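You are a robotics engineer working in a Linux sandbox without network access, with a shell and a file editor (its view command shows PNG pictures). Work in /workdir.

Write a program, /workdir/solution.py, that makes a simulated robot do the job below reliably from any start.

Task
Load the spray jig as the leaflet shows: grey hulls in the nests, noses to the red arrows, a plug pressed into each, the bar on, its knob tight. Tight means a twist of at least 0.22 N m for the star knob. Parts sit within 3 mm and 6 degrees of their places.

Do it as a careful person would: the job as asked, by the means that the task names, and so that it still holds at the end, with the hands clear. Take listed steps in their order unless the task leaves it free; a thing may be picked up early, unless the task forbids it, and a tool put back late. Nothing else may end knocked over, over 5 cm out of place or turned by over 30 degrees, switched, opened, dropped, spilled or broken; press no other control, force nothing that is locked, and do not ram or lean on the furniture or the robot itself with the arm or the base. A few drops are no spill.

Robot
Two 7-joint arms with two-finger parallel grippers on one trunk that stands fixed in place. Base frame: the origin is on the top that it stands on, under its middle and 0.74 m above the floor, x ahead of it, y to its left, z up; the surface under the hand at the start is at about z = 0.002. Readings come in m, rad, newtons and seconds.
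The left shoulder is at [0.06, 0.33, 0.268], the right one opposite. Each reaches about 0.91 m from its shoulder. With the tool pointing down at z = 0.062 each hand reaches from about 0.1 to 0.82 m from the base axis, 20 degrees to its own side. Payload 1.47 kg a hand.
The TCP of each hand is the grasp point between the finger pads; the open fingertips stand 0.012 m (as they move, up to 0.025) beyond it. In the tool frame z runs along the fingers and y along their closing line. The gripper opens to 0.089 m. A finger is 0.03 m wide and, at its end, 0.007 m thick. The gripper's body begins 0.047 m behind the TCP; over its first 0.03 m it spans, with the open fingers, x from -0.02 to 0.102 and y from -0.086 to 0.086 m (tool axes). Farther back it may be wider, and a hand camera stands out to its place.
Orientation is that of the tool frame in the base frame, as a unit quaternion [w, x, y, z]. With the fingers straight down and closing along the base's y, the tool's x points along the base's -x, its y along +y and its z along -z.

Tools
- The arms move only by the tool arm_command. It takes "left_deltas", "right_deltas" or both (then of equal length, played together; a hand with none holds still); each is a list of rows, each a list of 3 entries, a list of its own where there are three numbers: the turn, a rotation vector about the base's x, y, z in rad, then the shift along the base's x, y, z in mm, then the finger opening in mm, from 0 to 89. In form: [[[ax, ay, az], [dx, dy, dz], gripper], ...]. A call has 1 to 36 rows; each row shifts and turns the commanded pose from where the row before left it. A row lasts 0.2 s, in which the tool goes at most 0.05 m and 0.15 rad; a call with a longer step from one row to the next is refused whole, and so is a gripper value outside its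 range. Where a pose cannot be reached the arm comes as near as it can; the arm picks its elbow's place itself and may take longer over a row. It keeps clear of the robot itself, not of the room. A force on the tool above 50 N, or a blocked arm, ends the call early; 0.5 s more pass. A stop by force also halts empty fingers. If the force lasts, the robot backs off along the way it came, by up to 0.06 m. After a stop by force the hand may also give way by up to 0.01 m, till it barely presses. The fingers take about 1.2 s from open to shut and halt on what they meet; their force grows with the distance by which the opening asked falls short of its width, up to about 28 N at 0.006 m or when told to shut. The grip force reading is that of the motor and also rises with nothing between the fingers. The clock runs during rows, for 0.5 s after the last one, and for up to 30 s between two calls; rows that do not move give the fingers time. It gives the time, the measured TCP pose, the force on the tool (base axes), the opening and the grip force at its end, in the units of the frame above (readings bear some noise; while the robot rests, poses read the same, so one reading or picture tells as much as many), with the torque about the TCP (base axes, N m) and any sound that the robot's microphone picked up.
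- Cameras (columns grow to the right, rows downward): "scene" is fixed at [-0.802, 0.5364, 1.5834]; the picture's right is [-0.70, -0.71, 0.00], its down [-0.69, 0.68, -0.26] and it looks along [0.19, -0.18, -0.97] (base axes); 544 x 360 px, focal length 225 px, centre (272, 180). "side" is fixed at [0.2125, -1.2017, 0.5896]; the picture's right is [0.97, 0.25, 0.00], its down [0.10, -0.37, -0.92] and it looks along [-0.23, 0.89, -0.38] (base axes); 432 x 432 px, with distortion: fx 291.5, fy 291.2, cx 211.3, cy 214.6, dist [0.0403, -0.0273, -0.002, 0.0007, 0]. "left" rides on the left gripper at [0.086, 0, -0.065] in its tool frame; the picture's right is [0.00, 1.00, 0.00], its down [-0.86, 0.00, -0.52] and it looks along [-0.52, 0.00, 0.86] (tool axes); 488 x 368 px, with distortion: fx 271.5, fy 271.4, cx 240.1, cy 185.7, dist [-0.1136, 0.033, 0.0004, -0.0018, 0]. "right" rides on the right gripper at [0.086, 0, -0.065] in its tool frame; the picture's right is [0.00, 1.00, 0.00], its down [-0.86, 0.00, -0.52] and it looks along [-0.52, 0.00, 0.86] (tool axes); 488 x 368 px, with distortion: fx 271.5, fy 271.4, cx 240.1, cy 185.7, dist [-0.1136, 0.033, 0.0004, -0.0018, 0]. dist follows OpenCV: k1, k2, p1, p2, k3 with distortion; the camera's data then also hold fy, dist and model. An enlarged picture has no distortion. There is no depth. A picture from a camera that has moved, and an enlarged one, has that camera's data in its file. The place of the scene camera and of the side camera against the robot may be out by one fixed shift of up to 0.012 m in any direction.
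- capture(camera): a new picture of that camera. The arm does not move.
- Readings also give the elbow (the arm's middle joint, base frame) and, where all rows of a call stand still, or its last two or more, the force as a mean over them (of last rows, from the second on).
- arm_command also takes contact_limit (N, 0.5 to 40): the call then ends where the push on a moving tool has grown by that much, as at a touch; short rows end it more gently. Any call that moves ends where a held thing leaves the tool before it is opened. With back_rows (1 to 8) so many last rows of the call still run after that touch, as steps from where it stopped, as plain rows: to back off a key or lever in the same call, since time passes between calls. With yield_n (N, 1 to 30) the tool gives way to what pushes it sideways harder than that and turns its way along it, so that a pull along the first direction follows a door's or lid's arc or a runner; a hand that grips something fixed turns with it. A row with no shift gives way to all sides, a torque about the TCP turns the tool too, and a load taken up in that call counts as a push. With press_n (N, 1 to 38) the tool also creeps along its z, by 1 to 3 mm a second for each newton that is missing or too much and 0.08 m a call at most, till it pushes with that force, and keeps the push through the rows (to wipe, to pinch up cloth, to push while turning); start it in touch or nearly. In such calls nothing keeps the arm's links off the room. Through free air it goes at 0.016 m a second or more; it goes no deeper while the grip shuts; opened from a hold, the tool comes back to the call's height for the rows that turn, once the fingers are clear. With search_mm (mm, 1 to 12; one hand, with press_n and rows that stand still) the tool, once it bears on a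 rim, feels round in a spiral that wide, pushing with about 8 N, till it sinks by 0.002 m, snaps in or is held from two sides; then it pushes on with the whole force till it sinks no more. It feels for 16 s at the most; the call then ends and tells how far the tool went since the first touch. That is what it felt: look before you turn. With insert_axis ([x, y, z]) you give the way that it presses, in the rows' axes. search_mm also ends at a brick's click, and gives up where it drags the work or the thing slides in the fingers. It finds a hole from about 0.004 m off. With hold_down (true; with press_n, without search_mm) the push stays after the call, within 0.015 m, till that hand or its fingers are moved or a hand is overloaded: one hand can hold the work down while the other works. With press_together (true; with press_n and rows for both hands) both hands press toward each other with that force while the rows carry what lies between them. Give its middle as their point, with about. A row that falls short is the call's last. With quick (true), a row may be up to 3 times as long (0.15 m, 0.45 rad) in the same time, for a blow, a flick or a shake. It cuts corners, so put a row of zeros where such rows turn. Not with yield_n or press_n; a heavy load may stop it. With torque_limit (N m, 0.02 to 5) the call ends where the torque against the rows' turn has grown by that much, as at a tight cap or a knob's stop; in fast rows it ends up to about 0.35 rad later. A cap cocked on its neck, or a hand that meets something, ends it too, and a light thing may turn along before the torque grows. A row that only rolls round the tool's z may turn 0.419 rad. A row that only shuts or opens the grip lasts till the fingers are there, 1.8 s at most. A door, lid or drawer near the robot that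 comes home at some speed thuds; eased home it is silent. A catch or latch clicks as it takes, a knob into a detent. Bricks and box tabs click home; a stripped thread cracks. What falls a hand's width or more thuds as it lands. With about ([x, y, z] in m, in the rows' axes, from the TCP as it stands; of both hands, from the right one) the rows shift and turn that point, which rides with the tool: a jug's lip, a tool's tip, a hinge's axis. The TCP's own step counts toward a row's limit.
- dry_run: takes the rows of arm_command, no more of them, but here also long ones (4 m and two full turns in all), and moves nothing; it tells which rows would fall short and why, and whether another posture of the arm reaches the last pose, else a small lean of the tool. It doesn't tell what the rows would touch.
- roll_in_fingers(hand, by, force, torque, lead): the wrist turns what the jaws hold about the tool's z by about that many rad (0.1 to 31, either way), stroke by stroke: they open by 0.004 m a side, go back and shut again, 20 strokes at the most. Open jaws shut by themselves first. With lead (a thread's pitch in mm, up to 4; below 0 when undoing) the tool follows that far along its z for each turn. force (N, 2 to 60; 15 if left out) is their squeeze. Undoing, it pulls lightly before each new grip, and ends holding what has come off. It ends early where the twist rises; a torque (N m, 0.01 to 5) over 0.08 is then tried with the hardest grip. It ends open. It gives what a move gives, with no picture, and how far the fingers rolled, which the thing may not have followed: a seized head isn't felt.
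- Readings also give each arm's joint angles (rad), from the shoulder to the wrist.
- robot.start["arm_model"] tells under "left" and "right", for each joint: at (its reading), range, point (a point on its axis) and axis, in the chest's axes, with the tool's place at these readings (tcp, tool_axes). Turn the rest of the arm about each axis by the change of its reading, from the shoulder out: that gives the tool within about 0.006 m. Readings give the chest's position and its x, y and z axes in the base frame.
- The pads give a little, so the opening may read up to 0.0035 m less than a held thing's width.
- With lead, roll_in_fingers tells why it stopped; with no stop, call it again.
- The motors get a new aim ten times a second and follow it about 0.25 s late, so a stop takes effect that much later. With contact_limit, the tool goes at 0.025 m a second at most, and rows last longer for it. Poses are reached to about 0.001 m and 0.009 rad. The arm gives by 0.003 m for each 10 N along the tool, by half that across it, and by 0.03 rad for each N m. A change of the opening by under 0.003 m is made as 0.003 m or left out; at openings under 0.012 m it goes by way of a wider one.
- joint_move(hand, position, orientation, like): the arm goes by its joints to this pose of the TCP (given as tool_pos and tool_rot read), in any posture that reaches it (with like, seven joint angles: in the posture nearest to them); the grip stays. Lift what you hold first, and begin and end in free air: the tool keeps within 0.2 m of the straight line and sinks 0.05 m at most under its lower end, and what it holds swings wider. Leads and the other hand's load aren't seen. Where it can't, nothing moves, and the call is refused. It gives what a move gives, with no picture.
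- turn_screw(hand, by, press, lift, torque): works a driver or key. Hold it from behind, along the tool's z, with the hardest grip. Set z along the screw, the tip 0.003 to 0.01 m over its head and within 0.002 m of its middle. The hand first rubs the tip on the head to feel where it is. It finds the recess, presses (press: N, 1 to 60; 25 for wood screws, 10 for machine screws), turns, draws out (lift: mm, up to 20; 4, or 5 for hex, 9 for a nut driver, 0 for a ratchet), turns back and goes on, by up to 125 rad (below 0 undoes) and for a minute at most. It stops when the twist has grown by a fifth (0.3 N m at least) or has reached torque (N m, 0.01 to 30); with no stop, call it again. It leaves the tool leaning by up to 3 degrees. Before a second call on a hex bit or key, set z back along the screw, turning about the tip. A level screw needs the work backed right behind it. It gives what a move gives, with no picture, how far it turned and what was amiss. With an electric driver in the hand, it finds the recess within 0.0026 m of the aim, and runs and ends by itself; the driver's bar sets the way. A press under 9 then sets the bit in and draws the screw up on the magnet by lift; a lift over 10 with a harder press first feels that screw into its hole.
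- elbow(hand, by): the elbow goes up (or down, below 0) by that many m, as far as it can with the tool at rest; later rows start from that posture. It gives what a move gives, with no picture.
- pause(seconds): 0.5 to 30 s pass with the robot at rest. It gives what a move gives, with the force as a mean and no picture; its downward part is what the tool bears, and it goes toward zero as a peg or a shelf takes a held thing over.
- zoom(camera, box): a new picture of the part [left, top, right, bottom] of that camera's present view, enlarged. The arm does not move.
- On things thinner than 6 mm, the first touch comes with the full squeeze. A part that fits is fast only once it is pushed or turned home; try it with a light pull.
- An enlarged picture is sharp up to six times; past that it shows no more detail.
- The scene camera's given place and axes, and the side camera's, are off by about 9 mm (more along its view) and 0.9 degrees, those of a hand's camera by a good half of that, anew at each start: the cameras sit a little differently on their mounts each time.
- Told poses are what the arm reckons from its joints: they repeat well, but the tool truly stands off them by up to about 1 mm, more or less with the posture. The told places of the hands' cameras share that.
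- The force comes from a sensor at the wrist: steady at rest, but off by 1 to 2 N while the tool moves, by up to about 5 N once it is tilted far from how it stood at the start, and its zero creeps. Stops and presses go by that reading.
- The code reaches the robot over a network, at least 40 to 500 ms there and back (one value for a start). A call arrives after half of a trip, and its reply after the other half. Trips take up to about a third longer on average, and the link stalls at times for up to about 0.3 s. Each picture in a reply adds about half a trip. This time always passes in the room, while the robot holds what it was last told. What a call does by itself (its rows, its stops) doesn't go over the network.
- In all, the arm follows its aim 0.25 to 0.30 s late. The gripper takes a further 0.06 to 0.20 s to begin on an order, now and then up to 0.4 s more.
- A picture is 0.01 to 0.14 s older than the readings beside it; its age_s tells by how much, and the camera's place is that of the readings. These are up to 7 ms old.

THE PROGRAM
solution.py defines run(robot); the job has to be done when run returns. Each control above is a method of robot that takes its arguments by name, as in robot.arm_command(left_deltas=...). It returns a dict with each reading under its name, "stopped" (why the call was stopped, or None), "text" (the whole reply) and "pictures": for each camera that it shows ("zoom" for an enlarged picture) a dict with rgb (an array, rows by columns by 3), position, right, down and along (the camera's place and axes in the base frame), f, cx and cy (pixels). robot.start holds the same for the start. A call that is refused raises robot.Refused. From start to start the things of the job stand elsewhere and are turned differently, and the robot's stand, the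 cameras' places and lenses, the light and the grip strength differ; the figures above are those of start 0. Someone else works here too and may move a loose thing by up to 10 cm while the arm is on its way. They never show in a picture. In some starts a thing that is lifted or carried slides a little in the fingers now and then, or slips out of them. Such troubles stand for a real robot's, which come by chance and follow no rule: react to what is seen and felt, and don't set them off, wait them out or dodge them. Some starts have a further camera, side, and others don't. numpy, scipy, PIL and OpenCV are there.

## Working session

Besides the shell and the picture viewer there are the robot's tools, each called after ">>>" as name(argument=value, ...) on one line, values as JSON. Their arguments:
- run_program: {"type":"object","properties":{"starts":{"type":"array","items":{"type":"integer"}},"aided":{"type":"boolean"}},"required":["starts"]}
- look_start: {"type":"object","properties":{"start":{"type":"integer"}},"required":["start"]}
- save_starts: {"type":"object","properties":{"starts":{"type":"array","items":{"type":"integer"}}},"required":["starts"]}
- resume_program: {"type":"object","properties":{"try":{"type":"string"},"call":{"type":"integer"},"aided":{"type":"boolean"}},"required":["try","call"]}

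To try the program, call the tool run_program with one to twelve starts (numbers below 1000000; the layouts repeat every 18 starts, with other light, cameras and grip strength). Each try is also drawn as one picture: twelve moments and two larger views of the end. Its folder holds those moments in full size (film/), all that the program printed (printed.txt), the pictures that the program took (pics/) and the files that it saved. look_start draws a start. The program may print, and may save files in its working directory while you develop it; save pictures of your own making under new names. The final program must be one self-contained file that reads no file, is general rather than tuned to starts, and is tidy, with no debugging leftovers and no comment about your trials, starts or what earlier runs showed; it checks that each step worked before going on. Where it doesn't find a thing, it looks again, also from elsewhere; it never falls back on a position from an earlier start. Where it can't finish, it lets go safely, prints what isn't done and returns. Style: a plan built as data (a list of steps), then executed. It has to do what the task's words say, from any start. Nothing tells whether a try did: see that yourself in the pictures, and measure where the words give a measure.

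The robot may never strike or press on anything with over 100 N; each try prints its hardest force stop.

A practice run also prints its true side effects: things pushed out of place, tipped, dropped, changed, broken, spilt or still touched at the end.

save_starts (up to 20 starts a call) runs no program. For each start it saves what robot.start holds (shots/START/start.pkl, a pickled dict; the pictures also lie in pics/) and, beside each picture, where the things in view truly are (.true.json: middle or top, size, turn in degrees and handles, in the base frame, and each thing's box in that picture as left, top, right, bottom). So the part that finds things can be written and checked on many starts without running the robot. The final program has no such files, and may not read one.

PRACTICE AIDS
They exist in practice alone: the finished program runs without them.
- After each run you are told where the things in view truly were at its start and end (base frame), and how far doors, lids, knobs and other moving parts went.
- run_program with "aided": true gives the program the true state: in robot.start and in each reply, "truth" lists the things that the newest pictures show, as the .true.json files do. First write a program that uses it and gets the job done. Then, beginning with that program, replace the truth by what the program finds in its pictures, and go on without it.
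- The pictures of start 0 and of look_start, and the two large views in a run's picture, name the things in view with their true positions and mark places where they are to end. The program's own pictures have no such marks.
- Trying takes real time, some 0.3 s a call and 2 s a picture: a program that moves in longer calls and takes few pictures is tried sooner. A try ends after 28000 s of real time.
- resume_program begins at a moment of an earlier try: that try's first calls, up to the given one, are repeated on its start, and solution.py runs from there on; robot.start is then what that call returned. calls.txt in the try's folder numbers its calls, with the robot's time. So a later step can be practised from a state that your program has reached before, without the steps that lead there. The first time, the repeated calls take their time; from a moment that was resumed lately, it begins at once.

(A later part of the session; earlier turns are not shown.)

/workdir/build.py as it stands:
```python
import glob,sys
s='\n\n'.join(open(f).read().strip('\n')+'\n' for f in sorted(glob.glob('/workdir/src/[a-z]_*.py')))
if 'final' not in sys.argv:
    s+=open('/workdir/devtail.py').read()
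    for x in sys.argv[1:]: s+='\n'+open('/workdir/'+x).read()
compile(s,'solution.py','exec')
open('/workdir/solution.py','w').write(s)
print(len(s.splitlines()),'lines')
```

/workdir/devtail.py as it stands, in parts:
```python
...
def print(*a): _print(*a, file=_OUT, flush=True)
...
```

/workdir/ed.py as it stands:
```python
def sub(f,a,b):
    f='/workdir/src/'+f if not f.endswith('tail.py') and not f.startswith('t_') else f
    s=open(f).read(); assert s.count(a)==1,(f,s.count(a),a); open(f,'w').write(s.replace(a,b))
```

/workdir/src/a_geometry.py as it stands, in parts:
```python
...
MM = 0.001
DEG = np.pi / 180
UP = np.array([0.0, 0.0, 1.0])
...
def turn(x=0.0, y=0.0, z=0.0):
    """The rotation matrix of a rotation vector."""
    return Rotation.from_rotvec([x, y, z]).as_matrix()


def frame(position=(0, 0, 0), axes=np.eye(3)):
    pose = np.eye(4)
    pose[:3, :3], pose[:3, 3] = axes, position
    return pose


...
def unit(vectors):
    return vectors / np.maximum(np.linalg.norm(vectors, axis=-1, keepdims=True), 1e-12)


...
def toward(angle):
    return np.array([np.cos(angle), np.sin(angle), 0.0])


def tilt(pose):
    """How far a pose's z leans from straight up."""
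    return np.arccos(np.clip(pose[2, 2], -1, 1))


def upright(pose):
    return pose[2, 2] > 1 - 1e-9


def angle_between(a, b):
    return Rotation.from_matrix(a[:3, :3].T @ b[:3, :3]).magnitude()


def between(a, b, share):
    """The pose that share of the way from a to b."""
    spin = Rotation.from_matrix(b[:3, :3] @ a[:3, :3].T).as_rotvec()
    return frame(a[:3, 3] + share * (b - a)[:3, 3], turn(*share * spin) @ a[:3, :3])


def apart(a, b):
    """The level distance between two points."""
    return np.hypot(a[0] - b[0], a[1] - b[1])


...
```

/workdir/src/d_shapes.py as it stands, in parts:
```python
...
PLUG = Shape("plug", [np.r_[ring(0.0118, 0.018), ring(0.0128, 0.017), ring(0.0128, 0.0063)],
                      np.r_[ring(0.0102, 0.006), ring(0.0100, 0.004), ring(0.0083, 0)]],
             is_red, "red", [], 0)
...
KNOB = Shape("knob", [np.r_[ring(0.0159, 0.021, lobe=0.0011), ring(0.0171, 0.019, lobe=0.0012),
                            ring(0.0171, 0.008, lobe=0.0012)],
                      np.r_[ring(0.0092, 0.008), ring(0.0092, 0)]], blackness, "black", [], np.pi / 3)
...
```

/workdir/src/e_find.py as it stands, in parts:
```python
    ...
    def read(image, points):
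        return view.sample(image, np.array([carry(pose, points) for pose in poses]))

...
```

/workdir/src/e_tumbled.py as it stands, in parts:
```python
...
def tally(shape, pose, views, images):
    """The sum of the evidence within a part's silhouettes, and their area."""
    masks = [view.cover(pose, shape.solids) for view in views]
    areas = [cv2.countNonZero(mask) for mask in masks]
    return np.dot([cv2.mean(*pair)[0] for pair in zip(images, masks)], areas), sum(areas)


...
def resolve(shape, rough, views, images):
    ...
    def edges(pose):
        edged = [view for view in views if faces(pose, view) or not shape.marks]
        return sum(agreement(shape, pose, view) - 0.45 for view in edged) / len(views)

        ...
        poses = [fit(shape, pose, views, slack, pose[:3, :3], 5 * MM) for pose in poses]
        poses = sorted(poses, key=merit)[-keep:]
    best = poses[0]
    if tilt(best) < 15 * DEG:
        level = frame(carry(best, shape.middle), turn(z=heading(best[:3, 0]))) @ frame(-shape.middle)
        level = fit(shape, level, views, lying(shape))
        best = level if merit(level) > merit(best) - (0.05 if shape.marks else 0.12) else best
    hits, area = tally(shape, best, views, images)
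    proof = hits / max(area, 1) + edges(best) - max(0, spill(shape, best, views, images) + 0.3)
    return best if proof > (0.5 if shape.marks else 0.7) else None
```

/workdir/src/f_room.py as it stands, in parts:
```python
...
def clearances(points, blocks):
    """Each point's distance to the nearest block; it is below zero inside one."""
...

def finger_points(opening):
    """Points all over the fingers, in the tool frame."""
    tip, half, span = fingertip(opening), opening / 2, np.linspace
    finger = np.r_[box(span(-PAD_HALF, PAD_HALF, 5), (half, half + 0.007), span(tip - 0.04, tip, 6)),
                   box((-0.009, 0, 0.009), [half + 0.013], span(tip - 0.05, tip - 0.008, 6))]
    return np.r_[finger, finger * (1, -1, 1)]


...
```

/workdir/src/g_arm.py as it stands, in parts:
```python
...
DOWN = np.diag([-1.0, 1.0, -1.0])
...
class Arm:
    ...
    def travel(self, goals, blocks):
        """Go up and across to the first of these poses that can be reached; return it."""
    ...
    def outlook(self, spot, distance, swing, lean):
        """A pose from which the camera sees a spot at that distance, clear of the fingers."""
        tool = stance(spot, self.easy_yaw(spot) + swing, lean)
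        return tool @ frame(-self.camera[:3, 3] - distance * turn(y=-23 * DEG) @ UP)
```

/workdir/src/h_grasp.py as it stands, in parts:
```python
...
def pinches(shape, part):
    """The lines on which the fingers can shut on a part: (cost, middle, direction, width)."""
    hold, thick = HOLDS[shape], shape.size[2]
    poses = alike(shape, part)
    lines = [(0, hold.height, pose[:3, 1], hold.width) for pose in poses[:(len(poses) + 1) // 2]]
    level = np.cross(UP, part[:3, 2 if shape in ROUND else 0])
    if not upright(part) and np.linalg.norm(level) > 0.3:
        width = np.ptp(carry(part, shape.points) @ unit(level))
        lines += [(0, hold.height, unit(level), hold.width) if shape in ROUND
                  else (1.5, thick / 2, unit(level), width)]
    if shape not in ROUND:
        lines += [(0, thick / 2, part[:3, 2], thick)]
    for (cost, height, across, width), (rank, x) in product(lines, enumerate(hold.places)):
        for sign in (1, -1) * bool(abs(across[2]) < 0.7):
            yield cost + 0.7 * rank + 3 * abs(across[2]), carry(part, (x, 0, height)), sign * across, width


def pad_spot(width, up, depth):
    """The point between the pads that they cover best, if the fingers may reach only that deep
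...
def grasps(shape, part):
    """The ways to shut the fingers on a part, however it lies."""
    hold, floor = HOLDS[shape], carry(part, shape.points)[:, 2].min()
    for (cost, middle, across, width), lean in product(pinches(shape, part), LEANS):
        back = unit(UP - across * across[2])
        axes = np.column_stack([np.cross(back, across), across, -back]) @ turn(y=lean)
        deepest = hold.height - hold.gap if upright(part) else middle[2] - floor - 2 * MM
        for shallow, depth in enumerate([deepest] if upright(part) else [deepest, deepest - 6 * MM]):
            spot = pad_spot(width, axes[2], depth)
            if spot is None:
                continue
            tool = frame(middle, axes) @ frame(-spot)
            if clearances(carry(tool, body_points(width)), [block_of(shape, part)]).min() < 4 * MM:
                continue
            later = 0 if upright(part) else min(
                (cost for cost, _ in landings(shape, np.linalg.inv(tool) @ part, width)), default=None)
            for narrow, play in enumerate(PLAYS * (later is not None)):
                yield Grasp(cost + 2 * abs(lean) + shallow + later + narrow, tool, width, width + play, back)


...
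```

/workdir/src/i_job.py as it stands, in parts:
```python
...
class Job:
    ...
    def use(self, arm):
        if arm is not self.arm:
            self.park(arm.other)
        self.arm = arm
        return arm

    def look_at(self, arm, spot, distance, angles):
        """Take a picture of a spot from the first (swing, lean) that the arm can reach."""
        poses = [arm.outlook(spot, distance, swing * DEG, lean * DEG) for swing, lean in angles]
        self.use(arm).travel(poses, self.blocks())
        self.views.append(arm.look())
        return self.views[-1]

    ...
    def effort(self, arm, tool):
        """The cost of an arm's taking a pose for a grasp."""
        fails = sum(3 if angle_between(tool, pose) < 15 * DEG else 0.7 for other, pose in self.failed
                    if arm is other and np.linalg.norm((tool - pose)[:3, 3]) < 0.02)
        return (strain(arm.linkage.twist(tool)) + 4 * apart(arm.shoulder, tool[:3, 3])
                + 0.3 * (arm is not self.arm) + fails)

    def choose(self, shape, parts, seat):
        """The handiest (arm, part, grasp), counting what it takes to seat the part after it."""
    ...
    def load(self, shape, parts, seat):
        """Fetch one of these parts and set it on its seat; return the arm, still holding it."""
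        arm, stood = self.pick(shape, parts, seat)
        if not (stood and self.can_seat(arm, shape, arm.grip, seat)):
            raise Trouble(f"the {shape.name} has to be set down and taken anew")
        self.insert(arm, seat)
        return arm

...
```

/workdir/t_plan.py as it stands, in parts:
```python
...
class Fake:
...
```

View /workdir/a.png

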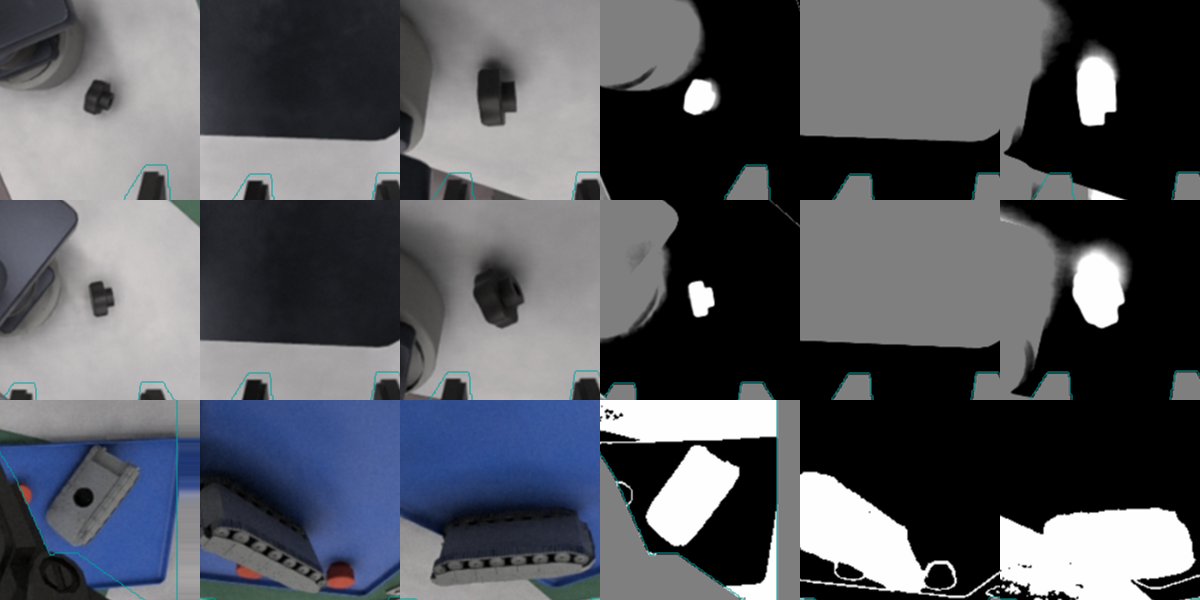

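```bash
cd /workdir && python3 - <<'EOF'
from ed import sub
sub('i_job.py','''        """Take a picture of a spot from the first (swing, lean) that the arm can reach."""
        poses = [arm.outlook(spot, distance, swing * DEG, lean * DEG) for swing, lean in angles]
        self.use(arm).travel(poses, self.blocks())
''','''        """Take a picture of a spot from the first (swing, lean) that the arm can reach, if possible
        with nothing in between."""
        blocks = self.blocks()
        poses = [arm.outlook(spot, distance, swing * DEG, lean * DEG) for swing, lean in angles]
        poses.sort(key=lambda tool: hidden(spot, (tool @ arm.camera)[:3, 3], blocks))
        self.use(arm).travel(poses, blocks)
''')
sub('f_room.py','''def finger_points(''','''def hidden(spot, eye, blocks):
    """Whether a block stands between an eye and a spot."""
    return clearances(np.linspace(spot + 0.025 * unit(eye - spot), eye, 30), blocks).min() < 3 * MM


def finger_points(''')
sub('e_tumbled.py','''    proof = hits / max(area, 1) + edges(best)''','''    shown = max(tally(shape, best, views, np.abs(images))[0], 0.6 * area, 1)
    proof = hits / shown + edges(best)''')
sub('h_grasp.py','''        for shallow, depth in enumerate([deepest] if upright(part) else [deepest, deepest - 6 * MM]):
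            spot = pad_spot(width, axes[2], depth)
            if spot is None:
                continue
            tool = frame(middle, axes) @ frame(-spot)
''','''        for shallow, short in ((0, 0), (3 if upright(part) else 1, 6 * MM)):
            lift = short * upright(part)
            spot = pad_spot(width, axes[2], deepest + lift - short)
            if spot is None:
                continue
            tool = frame(middle + UP * lift, axes) @ frame(-spot)
''')
sub('i_job.py','''        fails = sum(3 if angle_between(tool, pose) < 15 * DEG else 0.7 for other, pose in self.failed
                    if arm is other and np.linalg.norm((tool - pose)[:3, 3]) < 0.02)
''','''        fails = sum(3 if angle_between(tool, pose) < 15 * DEG and abs(tool - pose)[2, 3] < 5 * MM else 0.7
                    for other, pose in self.failed if arm is other and apart(tool[:3, 3], pose[:3, 3]) < 0.02)
''')
EOF
python3 build.py; grep -n "DROP" runs/038_start55/dev.txt runs/038_start19/dev.txt; grep -A3 "DROP bar" runs/038_start55/dev.txt | cut -c1-100; grep -A3 "DROP knob" runs/038_start19/dev.txt | cut -c1-100; ls *.py | tr '\n' ' '; cat x4.py | head -30
```

```text
1815 lines
runs/038_start55/dev.txt:49:DROP hull 0.0 [0.346 0.296 0.108]
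runs/038_start55/dev.txt:334:DROP plug 1.0 [0.313 0.06  0.089]
runs/038_start55/dev.txt:522:DROP bar 0.4 [0.401 0.003 0.092]
runs/038_start19/dev.txt:50:DROP hull 1.0 [0.317 0.061 0.1  ]
runs/038_start19/dev.txt:300:DROP plug 0.0 [ 0.277 -0.391  0.088]
runs/038_start19/dev.txt:611:DROP knob 0.4 [ 0.134 -0.116  0.098]
DROP bar 0.4 [0.401 0.003 0.092]
   #317 551s l set_fingers<lay_bar<achieve [399.6   2.2 114.1] [90.7 -2.2 -3.2] q[ 0.73  0.16  0.06 
   #318 553s r lay_bar<achieve [ 350.3 -420.2  250. ] [162.9   0.1   0.2] q[-0.31 -0.6   0.01  2.51 
bar on its posts: the bar slipped out of the fingers
DROP knob 0.4 [ 0.134 -0.116  0.098]
   #388 692s r set_fingers<screw_knob<achieve [ 139.6 -106.   122.5] [-119.8  -47.    -0. ] q[1.13 0
   #389 694s r screw_knob<achieve [ 139.6 -105.9  122.5] [-119.8  -47.    -0. ] q[1.13 0.1  0.02 2.3
knob tight: the knob slipped out of the fingers
build.py dev.py devtail.py drops.py ed.py geo.py mont.py pm.py q1.py q2.py q3.py q4.py q5.py q6.py q7.py q8.py q9.py qk.py solution.py t1.py t2.py t_ba.py t_cal.py t_clut.py t_d.py t_f.py t_j.py t_lay.py t_list.py t_m.py t_mont.py t_n.py t_or.py t_plan.py t_rec.py t_tum.py t_w.py vt.py x1.py x2.py x3.py x4.py x_drop.py z.py zc.py class Chain:
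    def __init__(self, start, name):
        model = start["arm_model"][name]
        chest = frame(start["chest position"], np.transpose(start["chest axes"]))
        self.at, self.range = np.array(model["at"]), np.array(model["range"])
        self.points = carry(chest, model["point"])
        self.axes = np.array(model["axis"]) @ chest[:3, :3].T
        self.axes = unit(self.axes)
        self.tool = chest @ frame(model["tcp"], np.transpose(model["tool_axes"]))
    def place(self, angles):
        pose, points, axes = np.eye(4), [], []
        for point, axis, change in zip(self.points, self.axes, angles - self.at):
            points.append(carry(pose, point)); axes.append(pose[:3, :3] @ axis)
            spin = cv2.Rodrigues(axis * change)[0]
            pose = pose @ frame(point - spin @ point, spin)
        return pose @ self.tool, np.array(points), np.array(axes)
    def solve(self, tool):
        side = -np.sign(self.axes[0, 2])
        bearing = heading(carry(tool, (0, 0, -0.25)) - self.points[0])
        angles = np.array([-side * bearing, -0.2, 0, 2.3, 0, 1.0, side * wrap(attitude(tool)[0] - bearing + np.pi)])
        for _ in range(30):
            pose, points, axes = self.place(angles)
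            miss = np.r_[(tool - pose)[:3, 3], 0.2 * cv2.Rodrigues(tool[:3, :3] @ pose[:3, :3].T)[0][:, 0]]
            if np.linalg.norm(miss) < 0.2 * MM:
                return angles
            slope = np.c_[np.cross(axes, pose[:3, 3] - points), 0.2 * axes]
            slope[2] = 0
            step = slope @ np.linalg.solve(slope.T @ slope + 1e-4 * np.eye(6), miss)
            angles = angles + step / max(1, 2 * abs(step).max())
        return None
```

```bash
cd /workdir && python3 build.py x_drop.py
```

```text
1840 lines
```

>>> run_program(starts=[55,19,13,17,18,20], aided=true)

```text
start 55: the program ran to its end; ended at 1071 s after 498 calls; force stops 0; side effects: none; picture: runs/039_start55/film.png
truly, at the start (base frame, m): primed hull middle [0.37, 0.366, 0.017], turned -111.0 degrees; primed hull middle [0.338, 0.291, 0.017], turned -116.0 degrees; primed hull middle [0.38, -0.288, 0.017], turned 103.0 degrees; primed hull middle [0.395, -0.369, 0.017], turned -81.0 degrees; clamp bar middle [0.455, -0.004, 0.008], turned -87.0 degrees; masking plug middle [0.259, 0.413, 0.015], turned -113.0 degrees; masking plug middle [0.227, 0.338, 0.015], turned -113.0 degrees; star knob middle [0.022, -0.182, 0.011], turned 49.0 degrees; leaflet middle [0.598, 0.01, 0.133], turned -90.0 degrees; blue kitting tray middle [0.343, -0.337, 0.007], turned -79.0 degrees; blue kitting tray middle [0.312, 0.346, 0.007], turned -113.0 degrees
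truly, at the end (base frame, m): primed hull middle [0.32, 0.13, 0.021], turned -90.0 degrees; primed hull middle [0.319, 0.056, 0.021], turned -90.0 degrees; primed hull middle [0.319, -0.11, 0.021], turned -90.0 degrees; primed hull middle [0.32, -0.037, 0.021], turned -90.0 degrees; clamp bar middle [0.315, 0.009, 0.048], turned -90.0 degrees; masking plug middle [0.315, 0.056, 0.033], turned -27.0 degrees; masking plug middle [0.316, 0.13, 0.033], turned -143.0 degrees; masking plug middle [0.316, -0.037, 0.033], turned -19.0 degrees; masking plug middle [0.315, -0.11, 0.033], turned -20.0 degrees; star knob middle [0.315, 0.01, 0.065], turned -89.0 degrees; blue kitting tray middle [0.345, -0.337, 0.007], turned -79.0 degrees; blue kitting tray middle [0.312, 0.346, 0.007], turned -113.0 degrees; shipping label middle [0.209, -0.71, 0.075], turned -90.0 degrees; label feeder middle [0.235, -0.71, 0.038], turned -90.0 degrees
 END real 954s cpu 74s robot 1071s calls 498 pics 166

start 19: the program ran to its end; ended at 986 s after 454 calls; force stops 0; side effects: none; picture: runs/039_start19/film.png
truly, at the start (base frame, m): primed hull middle [0.37, 0.366, 0.017], turned -111.0 degrees; primed hull middle [0.338, 0.291, 0.017], turned -116.0 degrees; primed hull middle [0.38, -0.288, 0.017], turned 103.0 degrees; primed hull middle [0.395, -0.369, 0.017], turned -81.0 degrees; clamp bar middle [0.455, -0.004, 0.008], turned -87.0 degrees; masking plug middle [0.259, 0.413, 0.015], turned -113.0 degrees; masking plug middle [0.227, 0.338, 0.015], turned -113.0 degrees; masking plug middle [0.262, -0.311, 0.015], turned -79.0 degrees; masking plug middle [0.277, -0.391, 0.015], turned -79.0 degrees; star knob middle [0.022, -0.182, 0.011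], turned 49.0 degrees; leaflet middle [0.598, 0.01, 0.133], turned -90.0 degrees; blue kitting tray middle [0.343, -0.337, 0.007], turned -79.0 degrees; blue kitting tray middle [0.312, 0.346, 0.007], turned -113.0 degrees
truly, at the end (base frame, m): primed hull middle [0.32, 0.13, 0.021], turned -90.0 degrees; primed hull middle [0.32, 0.056, 0.021], turned -90.0 degrees; primed hull middle [0.319, -0.036, 0.021], turned -90.0 degrees; primed hull middle [0.318, -0.11, 0.021], turned -90.0 degrees; clamp bar middle [0.316, 0.009, 0.048], turned -90.0 degrees; masking plug middle [0.316, 0.13, 0.033], turned -175.0 degrees; masking plug middle [0.316, 0.056, 0.033], turned -173.0 degrees; masking plug middle [0.315, -0.036, 0.033], turned -19.0 degrees; masking plug middle [0.314, -0.11, 0.033], turned 146.0 degrees; star knob middle [0.315, 0.01, 0.065], turned -88.0 degrees; blue kitting tray middle [0.347, -0.335, 0.007], turned -79.0 degrees; blue kitting tray middle [0.312, 0.346, 0.007], turned -113.0 degrees; shipping label middle [0.209, -0.71, 0.075], turned -90.0 degrees; label feeder middle [0.235, -0.71, 0.038], turned -90.0 degrees
 END real 848s cpu 56s robot 986s calls 454 pics 147

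start 13: the program ran to its end; ended at 914 s after 495 calls; force stops 0; side effects: none; picture: runs/039_start13/film.png
truly, at the start (base frame, m): primed hull middle [0.288, 0.566, 0.017], turned -69.0 degrees; primed hull middle [0.314, 0.488, 0.017], turned -74.0 degrees; primed hull middle [0.399, -0.154, 0.017], turned 96.0 degrees; primed hull middle [0.404, -0.236, 0.017], turned -88.0 degrees; clamp bar middle [0.491, 0.253, 0.008], turned -94.0 degrees; masking plug middle [0.201, 0.449, 0.015], turned -71.0 degrees; masking plug middle [0.279, -0.162, 0.015], turned -86.0 degrees; masking plug middle [0.284, -0.244, 0.015], turned -86.0 degrees; star knob middle [0.141, 0.087, 0.011], turned -145.0 degrees; blue kitting tray middle [0.259, 0.512, 0.007], turned -71.0 degrees; leaflet middle [0.642, 0.137, 0.133], turned -92.0 degrees; blue kitting tray middle [0.357, -0.198, 0.007], turned -86.0 degrees
truly, at the end (base frame, m): primed hull middle [0.37, 0.28, 0.021], turned -90.0 degrees; primed hull middle [0.369, 0.206, 0.021], turned -91.0 degrees; primed hull middle [0.369, 0.04, 0.021], turned -90.0 degrees; primed hull middle [0.37, 0.114, 0.021], turned -90.0 degrees; clamp bar middle [0.366, 0.16, 0.048], turned -90.0 degrees; masking plug middle [0.366, 0.28, 0.033], turned 55.0 degrees; masking plug middle [0.365, 0.206, 0.033], turned -131.0 degrees; masking plug middle [0.366, 0.114, 0.033], turned -82.0 degrees; masking plug middle [0.365, 0.04, 0.033], turned -56.0 degrees; star knob middle [0.365, 0.16, 0.065], turned 90.0 degrees; blue kitting tray middle [0.357, -0.198, 0.007], turned -86.0 degrees; blue kitting tray middle [0.26, 0.512, 0.007], turned -72.0 degrees; shipping label middle [0.259, -0.56, 0.075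], turned -90.0 degrees; label feeder middle [0.285, -0.56, 0.038], turned -90.0 degrees; green model box middle [0.074, -0.52, 0.021], turned -2.0 degrees
 END real 887s cpu 58s robot 914s calls 495 pics 165

start 17: the program ran to its end; ended at 802 s after 438 calls; force stops 0; side effects: none; picture: runs/039_start17/film.png
truly, at the start (base frame, m): primed hull middle [0.301, 0.467, 0.017], turned -60.0 degrees; primed hull middle [0.34, 0.395, 0.017], turned -65.0 degrees; primed hull middle [0.416, -0.267, 0.017], turned 90.0 degrees; primed hull middle [0.413, -0.349, 0.017], turned -94.0 degrees; clamp bar middle [0.493, 0.087, 0.008], turned -83.0 degrees; masking plug middle [0.196, 0.411, 0.015], turned -62.0 degrees; masking plug middle [0.234, 0.339, 0.015], turned -62.0 degrees; masking plug middle [0.296, -0.263, 0.015], turned -92.0 degrees; masking plug middle [0.294, -0.345, 0.015], turned -92.0 degrees; star knob middle [0.229, 0.202, 0.012], turned 82.0 degrees; blue kitting tray middle [0.281, 0.41, 0.007], turned -62.0 degrees; leaflet middle [0.648, 0.028, 0.133], turned -90.0 degrees; blue kitting tray middle [0.37, -0.307, 0.007], turned -92.0 degrees
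truly, at the end (base frame, m): primed hull middle [0.369, 0.106, 0.021], turned -90.0 degrees; primed hull middle [0.368, 0.18, 0.021], turned -90.0 degrees; primed hull middle [0.369, 0.014, 0.021], turned -90.0 degrees; primed hull middle [0.369, -0.06, 0.021], turned -90.0 degrees; clamp bar middle [0.365, 0.059, 0.048], turned -90.0 degrees; masking plug middle [0.365, -0.06, 0.033], turned -92.0 degrees; masking plug middle [0.365, 0.014, 0.033], turned 21.0 degrees; star knob middle [0.365, 0.06, 0.065], turned 30.0 degrees; blue kitting tray middle [0.369, -0.304, 0.007], turned -92.0 degrees; blue kitting tray middle [0.281, 0.41, 0.007], turned -62.0 degrees; shipping label middle [0.259, -0.66, 0.075], turned -90.0 degrees; label feeder middle [0.285, -0.66, 0.038], turned -90.0 degrees; green model box middle [0.074, -0.62, 0.021], turned -2.0 degrees
 END real 764s cpu 52s robot 802s calls 438 pics 146

start 18: the program ran to its end; ended at 716 s after 433 calls; force stops 0; side effects: none; picture: runs/039_start18/film.png
truly, at the start (base frame, m): primed hull middle [0.313, 0.486, 0.017], turned -70.0 degrees; primed hull middle [0.338, 0.408, 0.017], turned -75.0 degrees; primed hull middle [0.456, -0.237, 0.017], turned 100.0 degrees; primed hull middle [0.468, -0.318, 0.017], turned -84.0 degrees; clamp bar middle [0.438, 0.065, 0.008], turned -96.0 degrees; masking plug middle [0.224, 0.372, 0.015], turned -72.0 degrees; masking plug middle [0.338, -0.254, 0.015], turned -82.0 degrees; masking plug middle [0.349, -0.335, 0.015], turned -82.0 degrees; star knob middle [0.158, -0.115, 0.011], turned 157.0 degrees; leaflet middle [0.599, 0.06, 0.133], turned -91.0 degrees; blue kitting tray middle [0.283, 0.434, 0.007], turned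 -72.0 degrees; blue kitting tray middle [0.418, -0.284, 0.007], turned -82.0 degrees
truly, at the end (base frame, m): primed hull middle [0.32, 0.179, 0.021], turned -90.0 degrees; primed hull middle [0.319, 0.106, 0.021], turned -90.0 degrees; primed hull middle [0.319, -0.06, 0.021], turned -90.0 degrees; primed hull middle [0.319, 0.014, 0.021], turned -90.0 degrees; clamp bar middle [0.314, 0.06, 0.048], turned -90.0 degrees; masking plug middle [0.315, -0.06, 0.033], turned -22.0 degrees; star knob middle [0.104, 0.006, 0.011], turned -155.0 degrees; blue kitting tray middle [0.283, 0.434, 0.007], turned -72.0 degrees; blue kitting tray middle [0.418, -0.284, 0.007], turned -82.0 degrees; shipping label middle [0.209, -0.66, 0.075], turned -90.0 degrees; label feeder middle [0.235, -0.66, 0.038], turned -90.0 degrees
 END real 665s cpu 92s robot 716s calls 433 pics 136

start 20: the program ran to its end; ended at 895 s after 478 calls; force stops 0; side effects: none; picture: runs/039_start20/film.png
truly, at the start (base frame, m): primed hull middle [0.367, 0.358, 0.017], turned -63.0 degrees; primed hull middle [0.402, 0.283, 0.017], turned -68.0 degrees; primed hull middle [0.344, -0.356, 0.017], turned 97.0 degrees; primed hull middle [0.351, -0.438, 0.017], turned -87.0 degrees; clamp bar middle [0.485, -0.109, 0.008], turned -89.0 degrees; masking plug middle [0.224, -0.366, 0.015], turned -85.0 degrees; masking plug middle [0.231, -0.448, 0.015], turned -85.0 degrees; star knob middle [0.224, 0.022, 0.012], turned -175.0 degrees; leaflet middle [0.647, 0.0, 0.133], turned -89.0 degrees; blue kitting tray middle [0.303, -0.401, 0.007], turned -85.0 degrees; blue kitting tray middle [0.344, 0.302, 0.007], turned -65.0 degrees
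truly, at the end (base frame, m): primed hull middle [0.369, 0.006, 0.021], turned -90.0 degrees; primed hull middle [0.37, 0.08, 0.021], turned -90.0 degrees; primed hull middle [0.369, -0.086, 0.021], turned -90.0 degrees; primed hull middle [0.369, -0.16, 0.021], turned -90.0 degrees; clamp bar middle [0.365, -0.039, 0.048], turned -90.0 degrees; masking plug middle [0.365, 0.006, 0.033], turned -125.0 degrees; masking plug middle [0.366, 0.08, 0.033], turned -58.0 degrees; masking plug middle [0.365, -0.16, 0.033], turned -14.0 degrees; masking plug middle [0.365, -0.086, 0.033], turned -26.0 degrees; blue kitting tray middle [0.303, -0.401, 0.007], turned -85.0 degrees; blue kitting tray middle [0.344, 0.302, 0.007], turned -65.0 degrees; shipping label middle [0.259, -0.76, 0.075], turned -90.0 degrees; label feeder middle [0.285, -0.76, 0.038], turned -90.0 degrees; green model box middle [0.074, -0.72, 0.021], turned -2.0 degrees
 END real 820s cpu 61s robot 895s calls 478 pics 158
```

```bash
cd /workdir; N=700 ./R 039; tail -5 runs/039_start20/dev.txt | cut -c1-150
```

```text
== runs/039_start13  real 887s cpu 58s robot 914s calls 495 pics 165

  DROP hull 0.4 <hull slipped out of fingers> R22/22 set0@38,-24 <plug is not where it was seen> 
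  DROP plug 0.0 <plug slipped out of fingers> R179/180 <plug slipped out of fingers> R60/60 <left hand met something on its way dow> R60/60 set0@33,56 <bar slipped out of fingers> R80/90 set135@27,10 R0/180 
  DROP knob 1.0 <knob slipped out of fingers>
== runs/039_start17  real 764s cpu 52s robot 802s calls 438 pics 146

  DROP hull 0.7 <hull slipped out of fingers> R93/94 set45@40,-35 
  DROP plug 0.4 <plug slipped out of fingers> 
  DROP bar 0.0 <bar slipped out of fingers> 
  DROP knob 0.0 <knob slipped out of fingers> R175/180 set90@38,-31 R51/51 set0@43,-32
== runs/039_start18  real 665s cpu 92s robot 716s calls 433 pics 136

  DROP hull 0.0 <hull slipped out of fingers> 
  DROP plug 0.7 <plug slipped out of fingers> R0/3 
  DROP knob 0.7 <knob slipped out of fingers> <knob is out of reach> <knob is out of reach> <knob is out of reach> <knob is out of reach> <knob is out of reach> <knob is out of reach> <knob is out of reach> <knob is out of reach> <knob is out of reach> <knob is out of reach> <knob is out of reach> <knob is out of reach> <knob is out of reach> <knob is out of reach> <knob is out of reach> Not done: knob tight; hands clear
== runs/039_start19  real 848s cpu 56s robot 986s calls 454 pics 147

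  DROP hull 1.0 <hull slipped out of fingers> 
  DROP plug 0.0 <plug slipped out of fingers> R166/165 set90@35,-34 R62/60 set0@39,-37 
  DROP knob 0.4 <knob slipped out of fingers> R89/90 set90@35,-36 R90/90 set0@31,-39
== runs/039_start20  real 820s cpu 61s robot 895s calls 478 pics 158

  DROP hull 0.7 <hull slipped out of fingers> R170/171 set60@48,-37 
  DROP plug 0.4 <plug slipped out of fingers> R176/175 set97@38,-41 R61/60 set0@32,-44 
  DROP bar 0.4 <bar slipped out of fingers> R0/180 
  DROP knob 0.0 <knob slipped out of fingers> R177/180 set90@36,-43 R91/90 set0@38,-36
== runs/039_start55  real 954s cpu 74s robot 1071s calls 498 pics 166

  DROP hull 0.0 <hull slipped out of fingers> 
  DROP plug 1.0 <plug slipped out of fingers> R94/90 <left hand met something on its way dow> R91/90 <right hand met something on its way do> R92/90 <plug is out of reach> R89/90 set90@37,-39 R89/90 set7@37,-29 
  DROP bar 0.4 <bar slipped out of fingers> 
  DROP knob 0.7 <knob slipped out of fingers> R176/180 set90@38,-36 R90/90 set0@40,-29
      PROD -0.4 
Done: knob tight
   #478 895s r swing<travel<park<clear_hands [ 350.1 -469.3  250.3] [154.3   0.2  -0.2] q[-0.45 -0.53  0.    2.47  0.    1.2  -0.  ] E[ -32 -286  548]
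Done: hands clear
 END real 820s cpu 61s robot 895s calls 478 pics 158
```

```bash
cd /workdir && cat t_plan.py | head -50; W=170 ./L 039_start18 | grep -A30 "DROP knob" | grep -E "sight|RESOLVE" | head -4
```

```text
from vt import *
import json,sys,time
class Refused(Exception): pass
class Fake:
    Refused=Refused
    def __init__(s,start): s.start=start; s.state=dict(start); s.log=[]
    def put(s,h,pose,angles=None):
        x,y,z,w=Rotation.from_matrix(pose[:3,:3]).as_quat()
        s.state[h+'_tool_pos']=pose[:3,3].tolist(); s.state[h+'_tool_rot']=[w,x,y,z]
        if angles is None: angles=Linkage(s.start,h).solve(pose)
        if angles is None: s.log.append('NOPOSTURE'); 
        else: s.state[h+'_joint angles']=list(angles)
        s.state['stopped']=None
        return dict(s.state)
    def pause(s,seconds): return dict(s.state)
    def joint_move(s,hand,position,orientation,like):
        w,x,y,z=orientation
        return s.put(hand,frame(position,Rotation.from_quat([x,y,z,w]).as_matrix()),like)
    def arm_command(s,left_deltas=None,right_deltas=None,**k):
        h='left' if left_deltas else 'right'; w,x,y,z=s.state[h+'_tool_rot']
        p=frame(s.state[h+'_tool_pos'],Rotation.from_quat([x,y,z,w]).as_matrix())
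        for r,d,g in left_deltas or right_deltas: p=frame(p[:3,3]+np.array(d)*MM,turn(*r)@p[:3,:3])
        s.state[h+'_gripper_width']=g*MM
        return s.put(h,p)
def layout(i):
    T={}
    for f in glob.glob(f'shots/{i}/pics/*.true.json'):
        for x in json.load(open(f))['things']: T[x['name'],tuple(x['centre'])]=x
    parts=[]
    for x in T.values():
        for sh in SPOTTERS:
            if x['name'].endswith(sh.name):
                yaw=(x['yaw']-90*(sh is HULL))*DEG
                parts.append((sh,frame(x['centre'],turn(z=yaw))@frame(-sh.middle+(0.004*(sh is HULL),0,0))))
    for x in T.values():
        if 'tray' in x['name']:
            for sh,yy in ((PLUG,-0.075),(HULL,0.0445)):
                for xx in (-0.041,0.041):
                    p=frame((*x['centre'][:2],0.006),turn(z=x['yaw']*DEG))@frame((xx,yy,0),turn(z=-np.pi/2))
                    if all(apart(p[:3,3],q[:3,3])>0.03 for k,q in parts): parts.append((sh,p)); print('  added',sh.name,p[:2,3])
    lf=[x for x in T.values() if x['name']=='leaflet'][0]['centre']
    return parts,frame((0.315 if lf[0]<0.625 else 0.365,[6,1,-4,1,1,-4,-4,1,1,11,-4,1,-4,16,-4,-4,-4,6][i]/100,0),turn(z=np.pi))
def play(i):
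    S=pickle.load(open(f'shots/{i}/start.pkl','rb')); R=Fake(S); job=Job(R)
    parts,jig=layout(i); out=[]
    job.use(job.arms[1]); job.overlook=None
    job.jig=jig; job.loose=list(parts)
    for a in job.arms: a.jig=jig
    job.use(job.arms[0])
    seq=[(HULL,frame((0,NESTS[n],PLATE))) for n in (1,0,2,3)]+[(PLUG,frame((0,NESTS[n],0.0256))) for n in (2,3,1,0)]+[(BAR,frame((0,0,0.043),turn(z=np.pi/2))),(KNOB,frame((0,0,0.062)))]
 sight knob [105.1 5.4 3.0] yaw 24.3 agree 0.97 | true [0.104, 0.006, 0.011] yaw -155.0 tilt 0 err [1.1 -0.6 2.5]
 RESOLVE knob x2 rough [105. 5. 13.] -> [103.9 6.3 -0.2] yaw 25.0 tilt 0 | true [0.104, 0.006, 0.011] yaw -155.0 tilt 0 err [-0.1 0.3 -0.7] cpu 2
 sight knob [105.2 5.9 3.0] yaw 24.3 agree 0.99 | true [0.104, 0.006, 0.011] yaw -155.0 tilt 0 err [1.2 -0.1 2.5]
 RESOLVE knob x2 rough [105. 6. 13.] -> [103.8 6.6 -0.3] yaw 25.3 tilt 0 | true [0.104, 0.006, 0.011] yaw -155.0 tilt 0 err [-0.2 0.6 -0.8] cpu 2
```

```bash
cd /workdir && cat > t_map.py <<'EOF'
# where can an upright part be taken?
exec(open('t_plan.py').read().split('def layout')[0])
shape={'knob':KNOB,'plug':PLUG}[sys.argv[1]]
S=pickle.load(open('shots/0/start.pkl','rb')); R=Fake(S); job=Job(R)
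jig=frame((0.315,0.06,0),turn(z=np.pi)); job.jig=jig
for a in job.arms: a.jig=jig
job.use(job.arms[1]); job.use(job.arms[0])
seat=frame((0,0,0.062))
for x in map(float,sys.argv[2].split(',')):
    row=[]
    for y in map(float,sys.argv[3].split(',')):
        c=''
        for yaw in (5,25,45):
            part=frame((x,y,0),turn(z=yaw*DEG)); job.loose=[(shape,part)]
            try: arm,_,g=job.choose(shape,[part],seat); c+=f"{arm.name[0]}{np.degrees(tilt(g.tool@frame(axes=DOWN))):2.0f}"
            except Trouble: c+=' --'
        row.append(c)
    print(x,' | '.join(row),flush=True)
EOF
(python3 t_map.py knob 0.13,0.115,0.10,0.085,0.07 0,0.03,0.06,0.09 > o1.txt & python3 t_map.py knob 0.05,0.02,-0.01,-0.04 0.08,0.11,0.15,0.2,0.26,0.33 > o2.txt; wait); cat o1.txt o2.txt
```

```text
0.13 l 0l 0l 0 | l 0l 0l 0 | l 0l 0l 0 | r 0r 0r 0
0.115 l 0r12l 0 | l 0l 0l 0 | l 0l 0l 0 | r 0r 0r 0
0.1 l65 -- -- | l65l12 -- | r 0l 0r 0 | r 0r 0r 0
0.085  -- -- -- |  --l65 -- | r 0r 0r 0 | r 0r 0r 0
0.07  -- -- -- |  -- -- -- | r 0r 0 -- | r 0r 0r 0
0.05 r 0r 0r 0 | r 0r 0r 0 | r 0r 0r 0 | l32l32r 0 |  -- -- -- |  -- -- --
0.02 l 0 --r65 | l45r12l32 | l32l22l45 | l32l32l32 |  -- -- -- |  -- -- --
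-0.01 l 0 -- -- | l45l45r22 | l22l32l32 | l32l32l32 |  -- -- -- |  -- -- --
-0.04  --r65r55 | l55r32r32 | l22l32l22 | l32l22l32 | l32l32l32 |  -- -- --
```

```bash
cd /workdir && python3 - <<'EOF'
from ed import sub
sub('h_grasp.py','''    lines = [(0, hold.height, pose[:3, 1], hold.width) for pose in poses[:(len(poses) + 1) // 2]]
''','''    skews = (0, -20, 20) if shape is KNOB and upright(part) else (0,)       # the fingers square it
    lines = [(abs(skew) / 8, hold.height, pose[:3, :3] @ toward((90 + skew) * DEG), hold.width)
             for pose in poses[:(len(poses) + 1) // 2] for skew in skews]
''')
EOF
(python3 t_map.py knob 0.115,0.10,0.085,0.07 0,0.03,0.06 > o1.txt & python3 t_map.py plug 0.115,0.10,0.085,0.07 0,0.03,0.06 > o2.txt; wait); cat o1.txt o2.txt; grep -h "Done: bar" -A400 runs/03[1267]*/dev.txt | grep -E "^knob.*: " | sort | uniq -c
```

```text
0.115 l 0l 0l 0 | l 0l 0l 0 | l 0l 0l 0
0.1 l65l65l65 | l12l12l12 | r 0l 0r 0
0.085  -- -- -- | l65l65l65 | r 0r 0r 0
0.07  -- -- -- |  -- -- -- | r 0r 0r 0
0.115 l 0l 0l12 | l 0l 0l 0 | l 0l 0l 0
0.1 l65l65l65 | l12l12l12 | l 0l 0l 0
0.085  -- -- -- | l55l65 -- | r12r12r12
0.07  -- -- -- |  -- -- -- | r 0r12r12
      5 knob tight: no loose knob is to be seen
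      3 knob tight: the knob has to be set down and taken anew
      1 knob tight: the knob is not where it was seen
      1 knob tight: the knob slipped out of the fingers
      2 knob tight: the left arm can't get there
```

```bash
cd /workdir && grep -h "roll<" runs/037_start5[0-4]/dev.txt | sed -E 's/ q\[[^]]*\] E\[[^]]*\]//; s/ +/ /g' | cut -c1-260; awk 'length>110' src/*.py | wc -l; awk 'length>104' src/*.py | wc -l; python3 build.py final; python3 -m pyflakes solution.py 2>&1 | head; python3 - <<'EOF'
import ast,re
s=open('/workdir/solution.py').read(); t=ast.parse(s)
names=[n.name for n in ast.walk(t) if isinstance(n,(ast.FunctionDef,ast.ClassDef))]+[x.id for n in t.body if isinstance(n,ast.Assign) for y in n.targets for x in ast.walk(y) if isinstance(x,ast.Name)]+[a.name for n in t.body if isinstance(n,(ast.ImportFrom,)) for a in n.names]
print([n for n in names if len(re.findall(r'\b'+n+r'\b',s))<2])
print([a for a in set(re.findall(r'self\.(\w+)',s)) if len(re.findall(r'\.'+a+r'\b',s))<2 and 'def '+a not in s])
EOF
```

```text
 #265 519s l roll<screw_knob<achieve [365.1 -39.9 90.9] [-30.4 -0.1 -0.2] F[0.3, 0.1, 0.4] w48.3 {'fingers rolled': 18.326, 'strokes': 7}
 #266 584s l roll<screw_knob<achieve [365.2 -39.9 88.8] [-60.9 0.7 -0.6] F[0.2, 0.1, 0.4] w48.3 {'fingers rolled': 16.232, 'strokes': 6}
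 #267 620s l roll<screw_knob<achieve [365.4 -40. 88.5] [151.6 -0.1 0.6] F[0.1, 0.0, 0.1] w48.3 the twist at the wrist rose to the torque asked for {'fingers rolled': 3.595, 'strokes': 4}
 #268 632s l roll<screw_knob<achieve [365.5 -39.9 88.1] [149.7 -0.2 0.3] F[0.2, -0.3, 0.5] w48.3 the twist at the wrist rose to the torque asked for {'fingers rolled': 0.017, 'strokes': 2}
 #286 506s l roll<screw_knob<achieve [365.1 -40.4 92.6] [-30.1 -0.1 -0.1] F[-0.3, -0.2, -0.7] w48.5 {'fingers rolled': 18.326, 'strokes': 7}
 #287 570s l roll<screw_knob<achieve [365. -40.1 90.2] [-59.5 0.1 0.1] F[-0.1, -0.1, -0.8] w48.5 {'fingers rolled': 16.232, 'strokes': 6}
 #288 605s l roll<screw_knob<achieve [365.7 -40.4 90.1] [93.6 -0.3 0.2] F[-0.4, -0.4, -0.6] w48.5 the twist at the wrist rose to the torque asked for {'fingers rolled': 3.194, 'strokes': 4}
 #289 618s l roll<screw_knob<achieve [365.7 -40.2 90.1] [90. -0.2 0.1] F[-0.2, -0.1, -0.7] w48.5 the twist at the wrist rose to the torque asked for {'fingers rolled': 0.017, 'strokes': 2}
 #258 408s l roll<screw_knob<achieve [364.7 -40.2 92.2] [-30.5 -0.1 0.1] F[-0.6, 0.2, -0.5] w48.4 {'fingers rolled': 18.326, 'strokes': 7}
 #259 471s l roll<screw_knob<achieve [365. -40.2 89.1] [-60.8 -0.6 0.1] F[-0.5, 0.0, -0.9] w48.4 {'fingers rolled': 16.232, 'strokes': 6}
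 #260 506s l roll<screw_knob<achieve [364.9 -39.6 87.7] [93.5 0.2 -1.1] F[-0.7, 0.0, -0.5] w48.4 the twist at the wrist rose to the torque asked for {'fingers rolled': 3.194, 'strokes': 4}
 #261 518s l roll<screw_knob<achieve [365. -39.4 87.7] [92.1 0.3 -0.8] F[-0.6, -0.1, -1.0] w48.4 the twist at the wrist rose to the torque asked for {'fingers rolled': 0.017, 'strokes': 2}
 #329 605s r roll<screw_knob<achieve [365. 59.8 92.7] [70. -0.6 0. ] F[0.3, -0.2, 0.0] w48.4 {'fingers rolled': 18.675, 'strokes': 7}
 #330 669s r roll<screw_knob<achieve [364.8 59.4 90. ] [70. 0. -0.3] F[0.4, -0.4, 0.1] w48.4 {'fingers rolled': 15.708, 'strokes': 6}
 #331 705s r roll<screw_knob<achieve [365.1 59.6 89.8] [-85.5 -0.2 0.5] F[0.2, 0.0, 0.3] w48.4 the twist at the wrist rose to the torque asked for {'fingers rolled': 3.613, 'strokes': 4}
 #332 717s r roll<screw_knob<achieve [365.1 59.8 89.7] [-87. -0.3 0.4] F[0.5, -0.4, 0.2] w48.4 the twist at the wrist rose to the torque asked for {'fingers rolled': 0.017, 'strokes': 2}
 #252 467s l roll<screw_knob<achieve [314.8 59.6 93.3] [-20.1 -0.2 -0.1] F[-0.1, -0.1, -0.4] w48.4 {'fingers rolled': 18.151, 'strokes': 7}
 #253 530s l roll<screw_knob<achieve [314.8 59.8 90.4] [-19.6 -0.1 -0.1] F[0.0, -0.2, -0.5] w48.4 {'fingers rolled': 15.708, 'strokes': 6}
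 #254 566s l roll<screw_knob<achieve [315.2 59.6 90. ] [154.2 0.4 0. ] F[0.0, -0.2, -0.4] w48.4 the twist at the wrist rose to the torque asked for {'fingers rolled': 4.067, 'strokes': 4}
 #255 578s l roll<screw_knob<achieve [315.4 59.7 90. ] [153.1 0.3 -0.1] F[-0.1, -0.2, -0.4] w48.4 the twist at the wrist rose to the torque asked for {'fingers rolled': 0.0, 'strokes': 2}
5
23
1699 lines
python3.13: No module named pyflakes
[]
[]
```

```bash
cd /workdir && python3 build.py; cp -r src old/src_v7
```

```text
1817 lines
```

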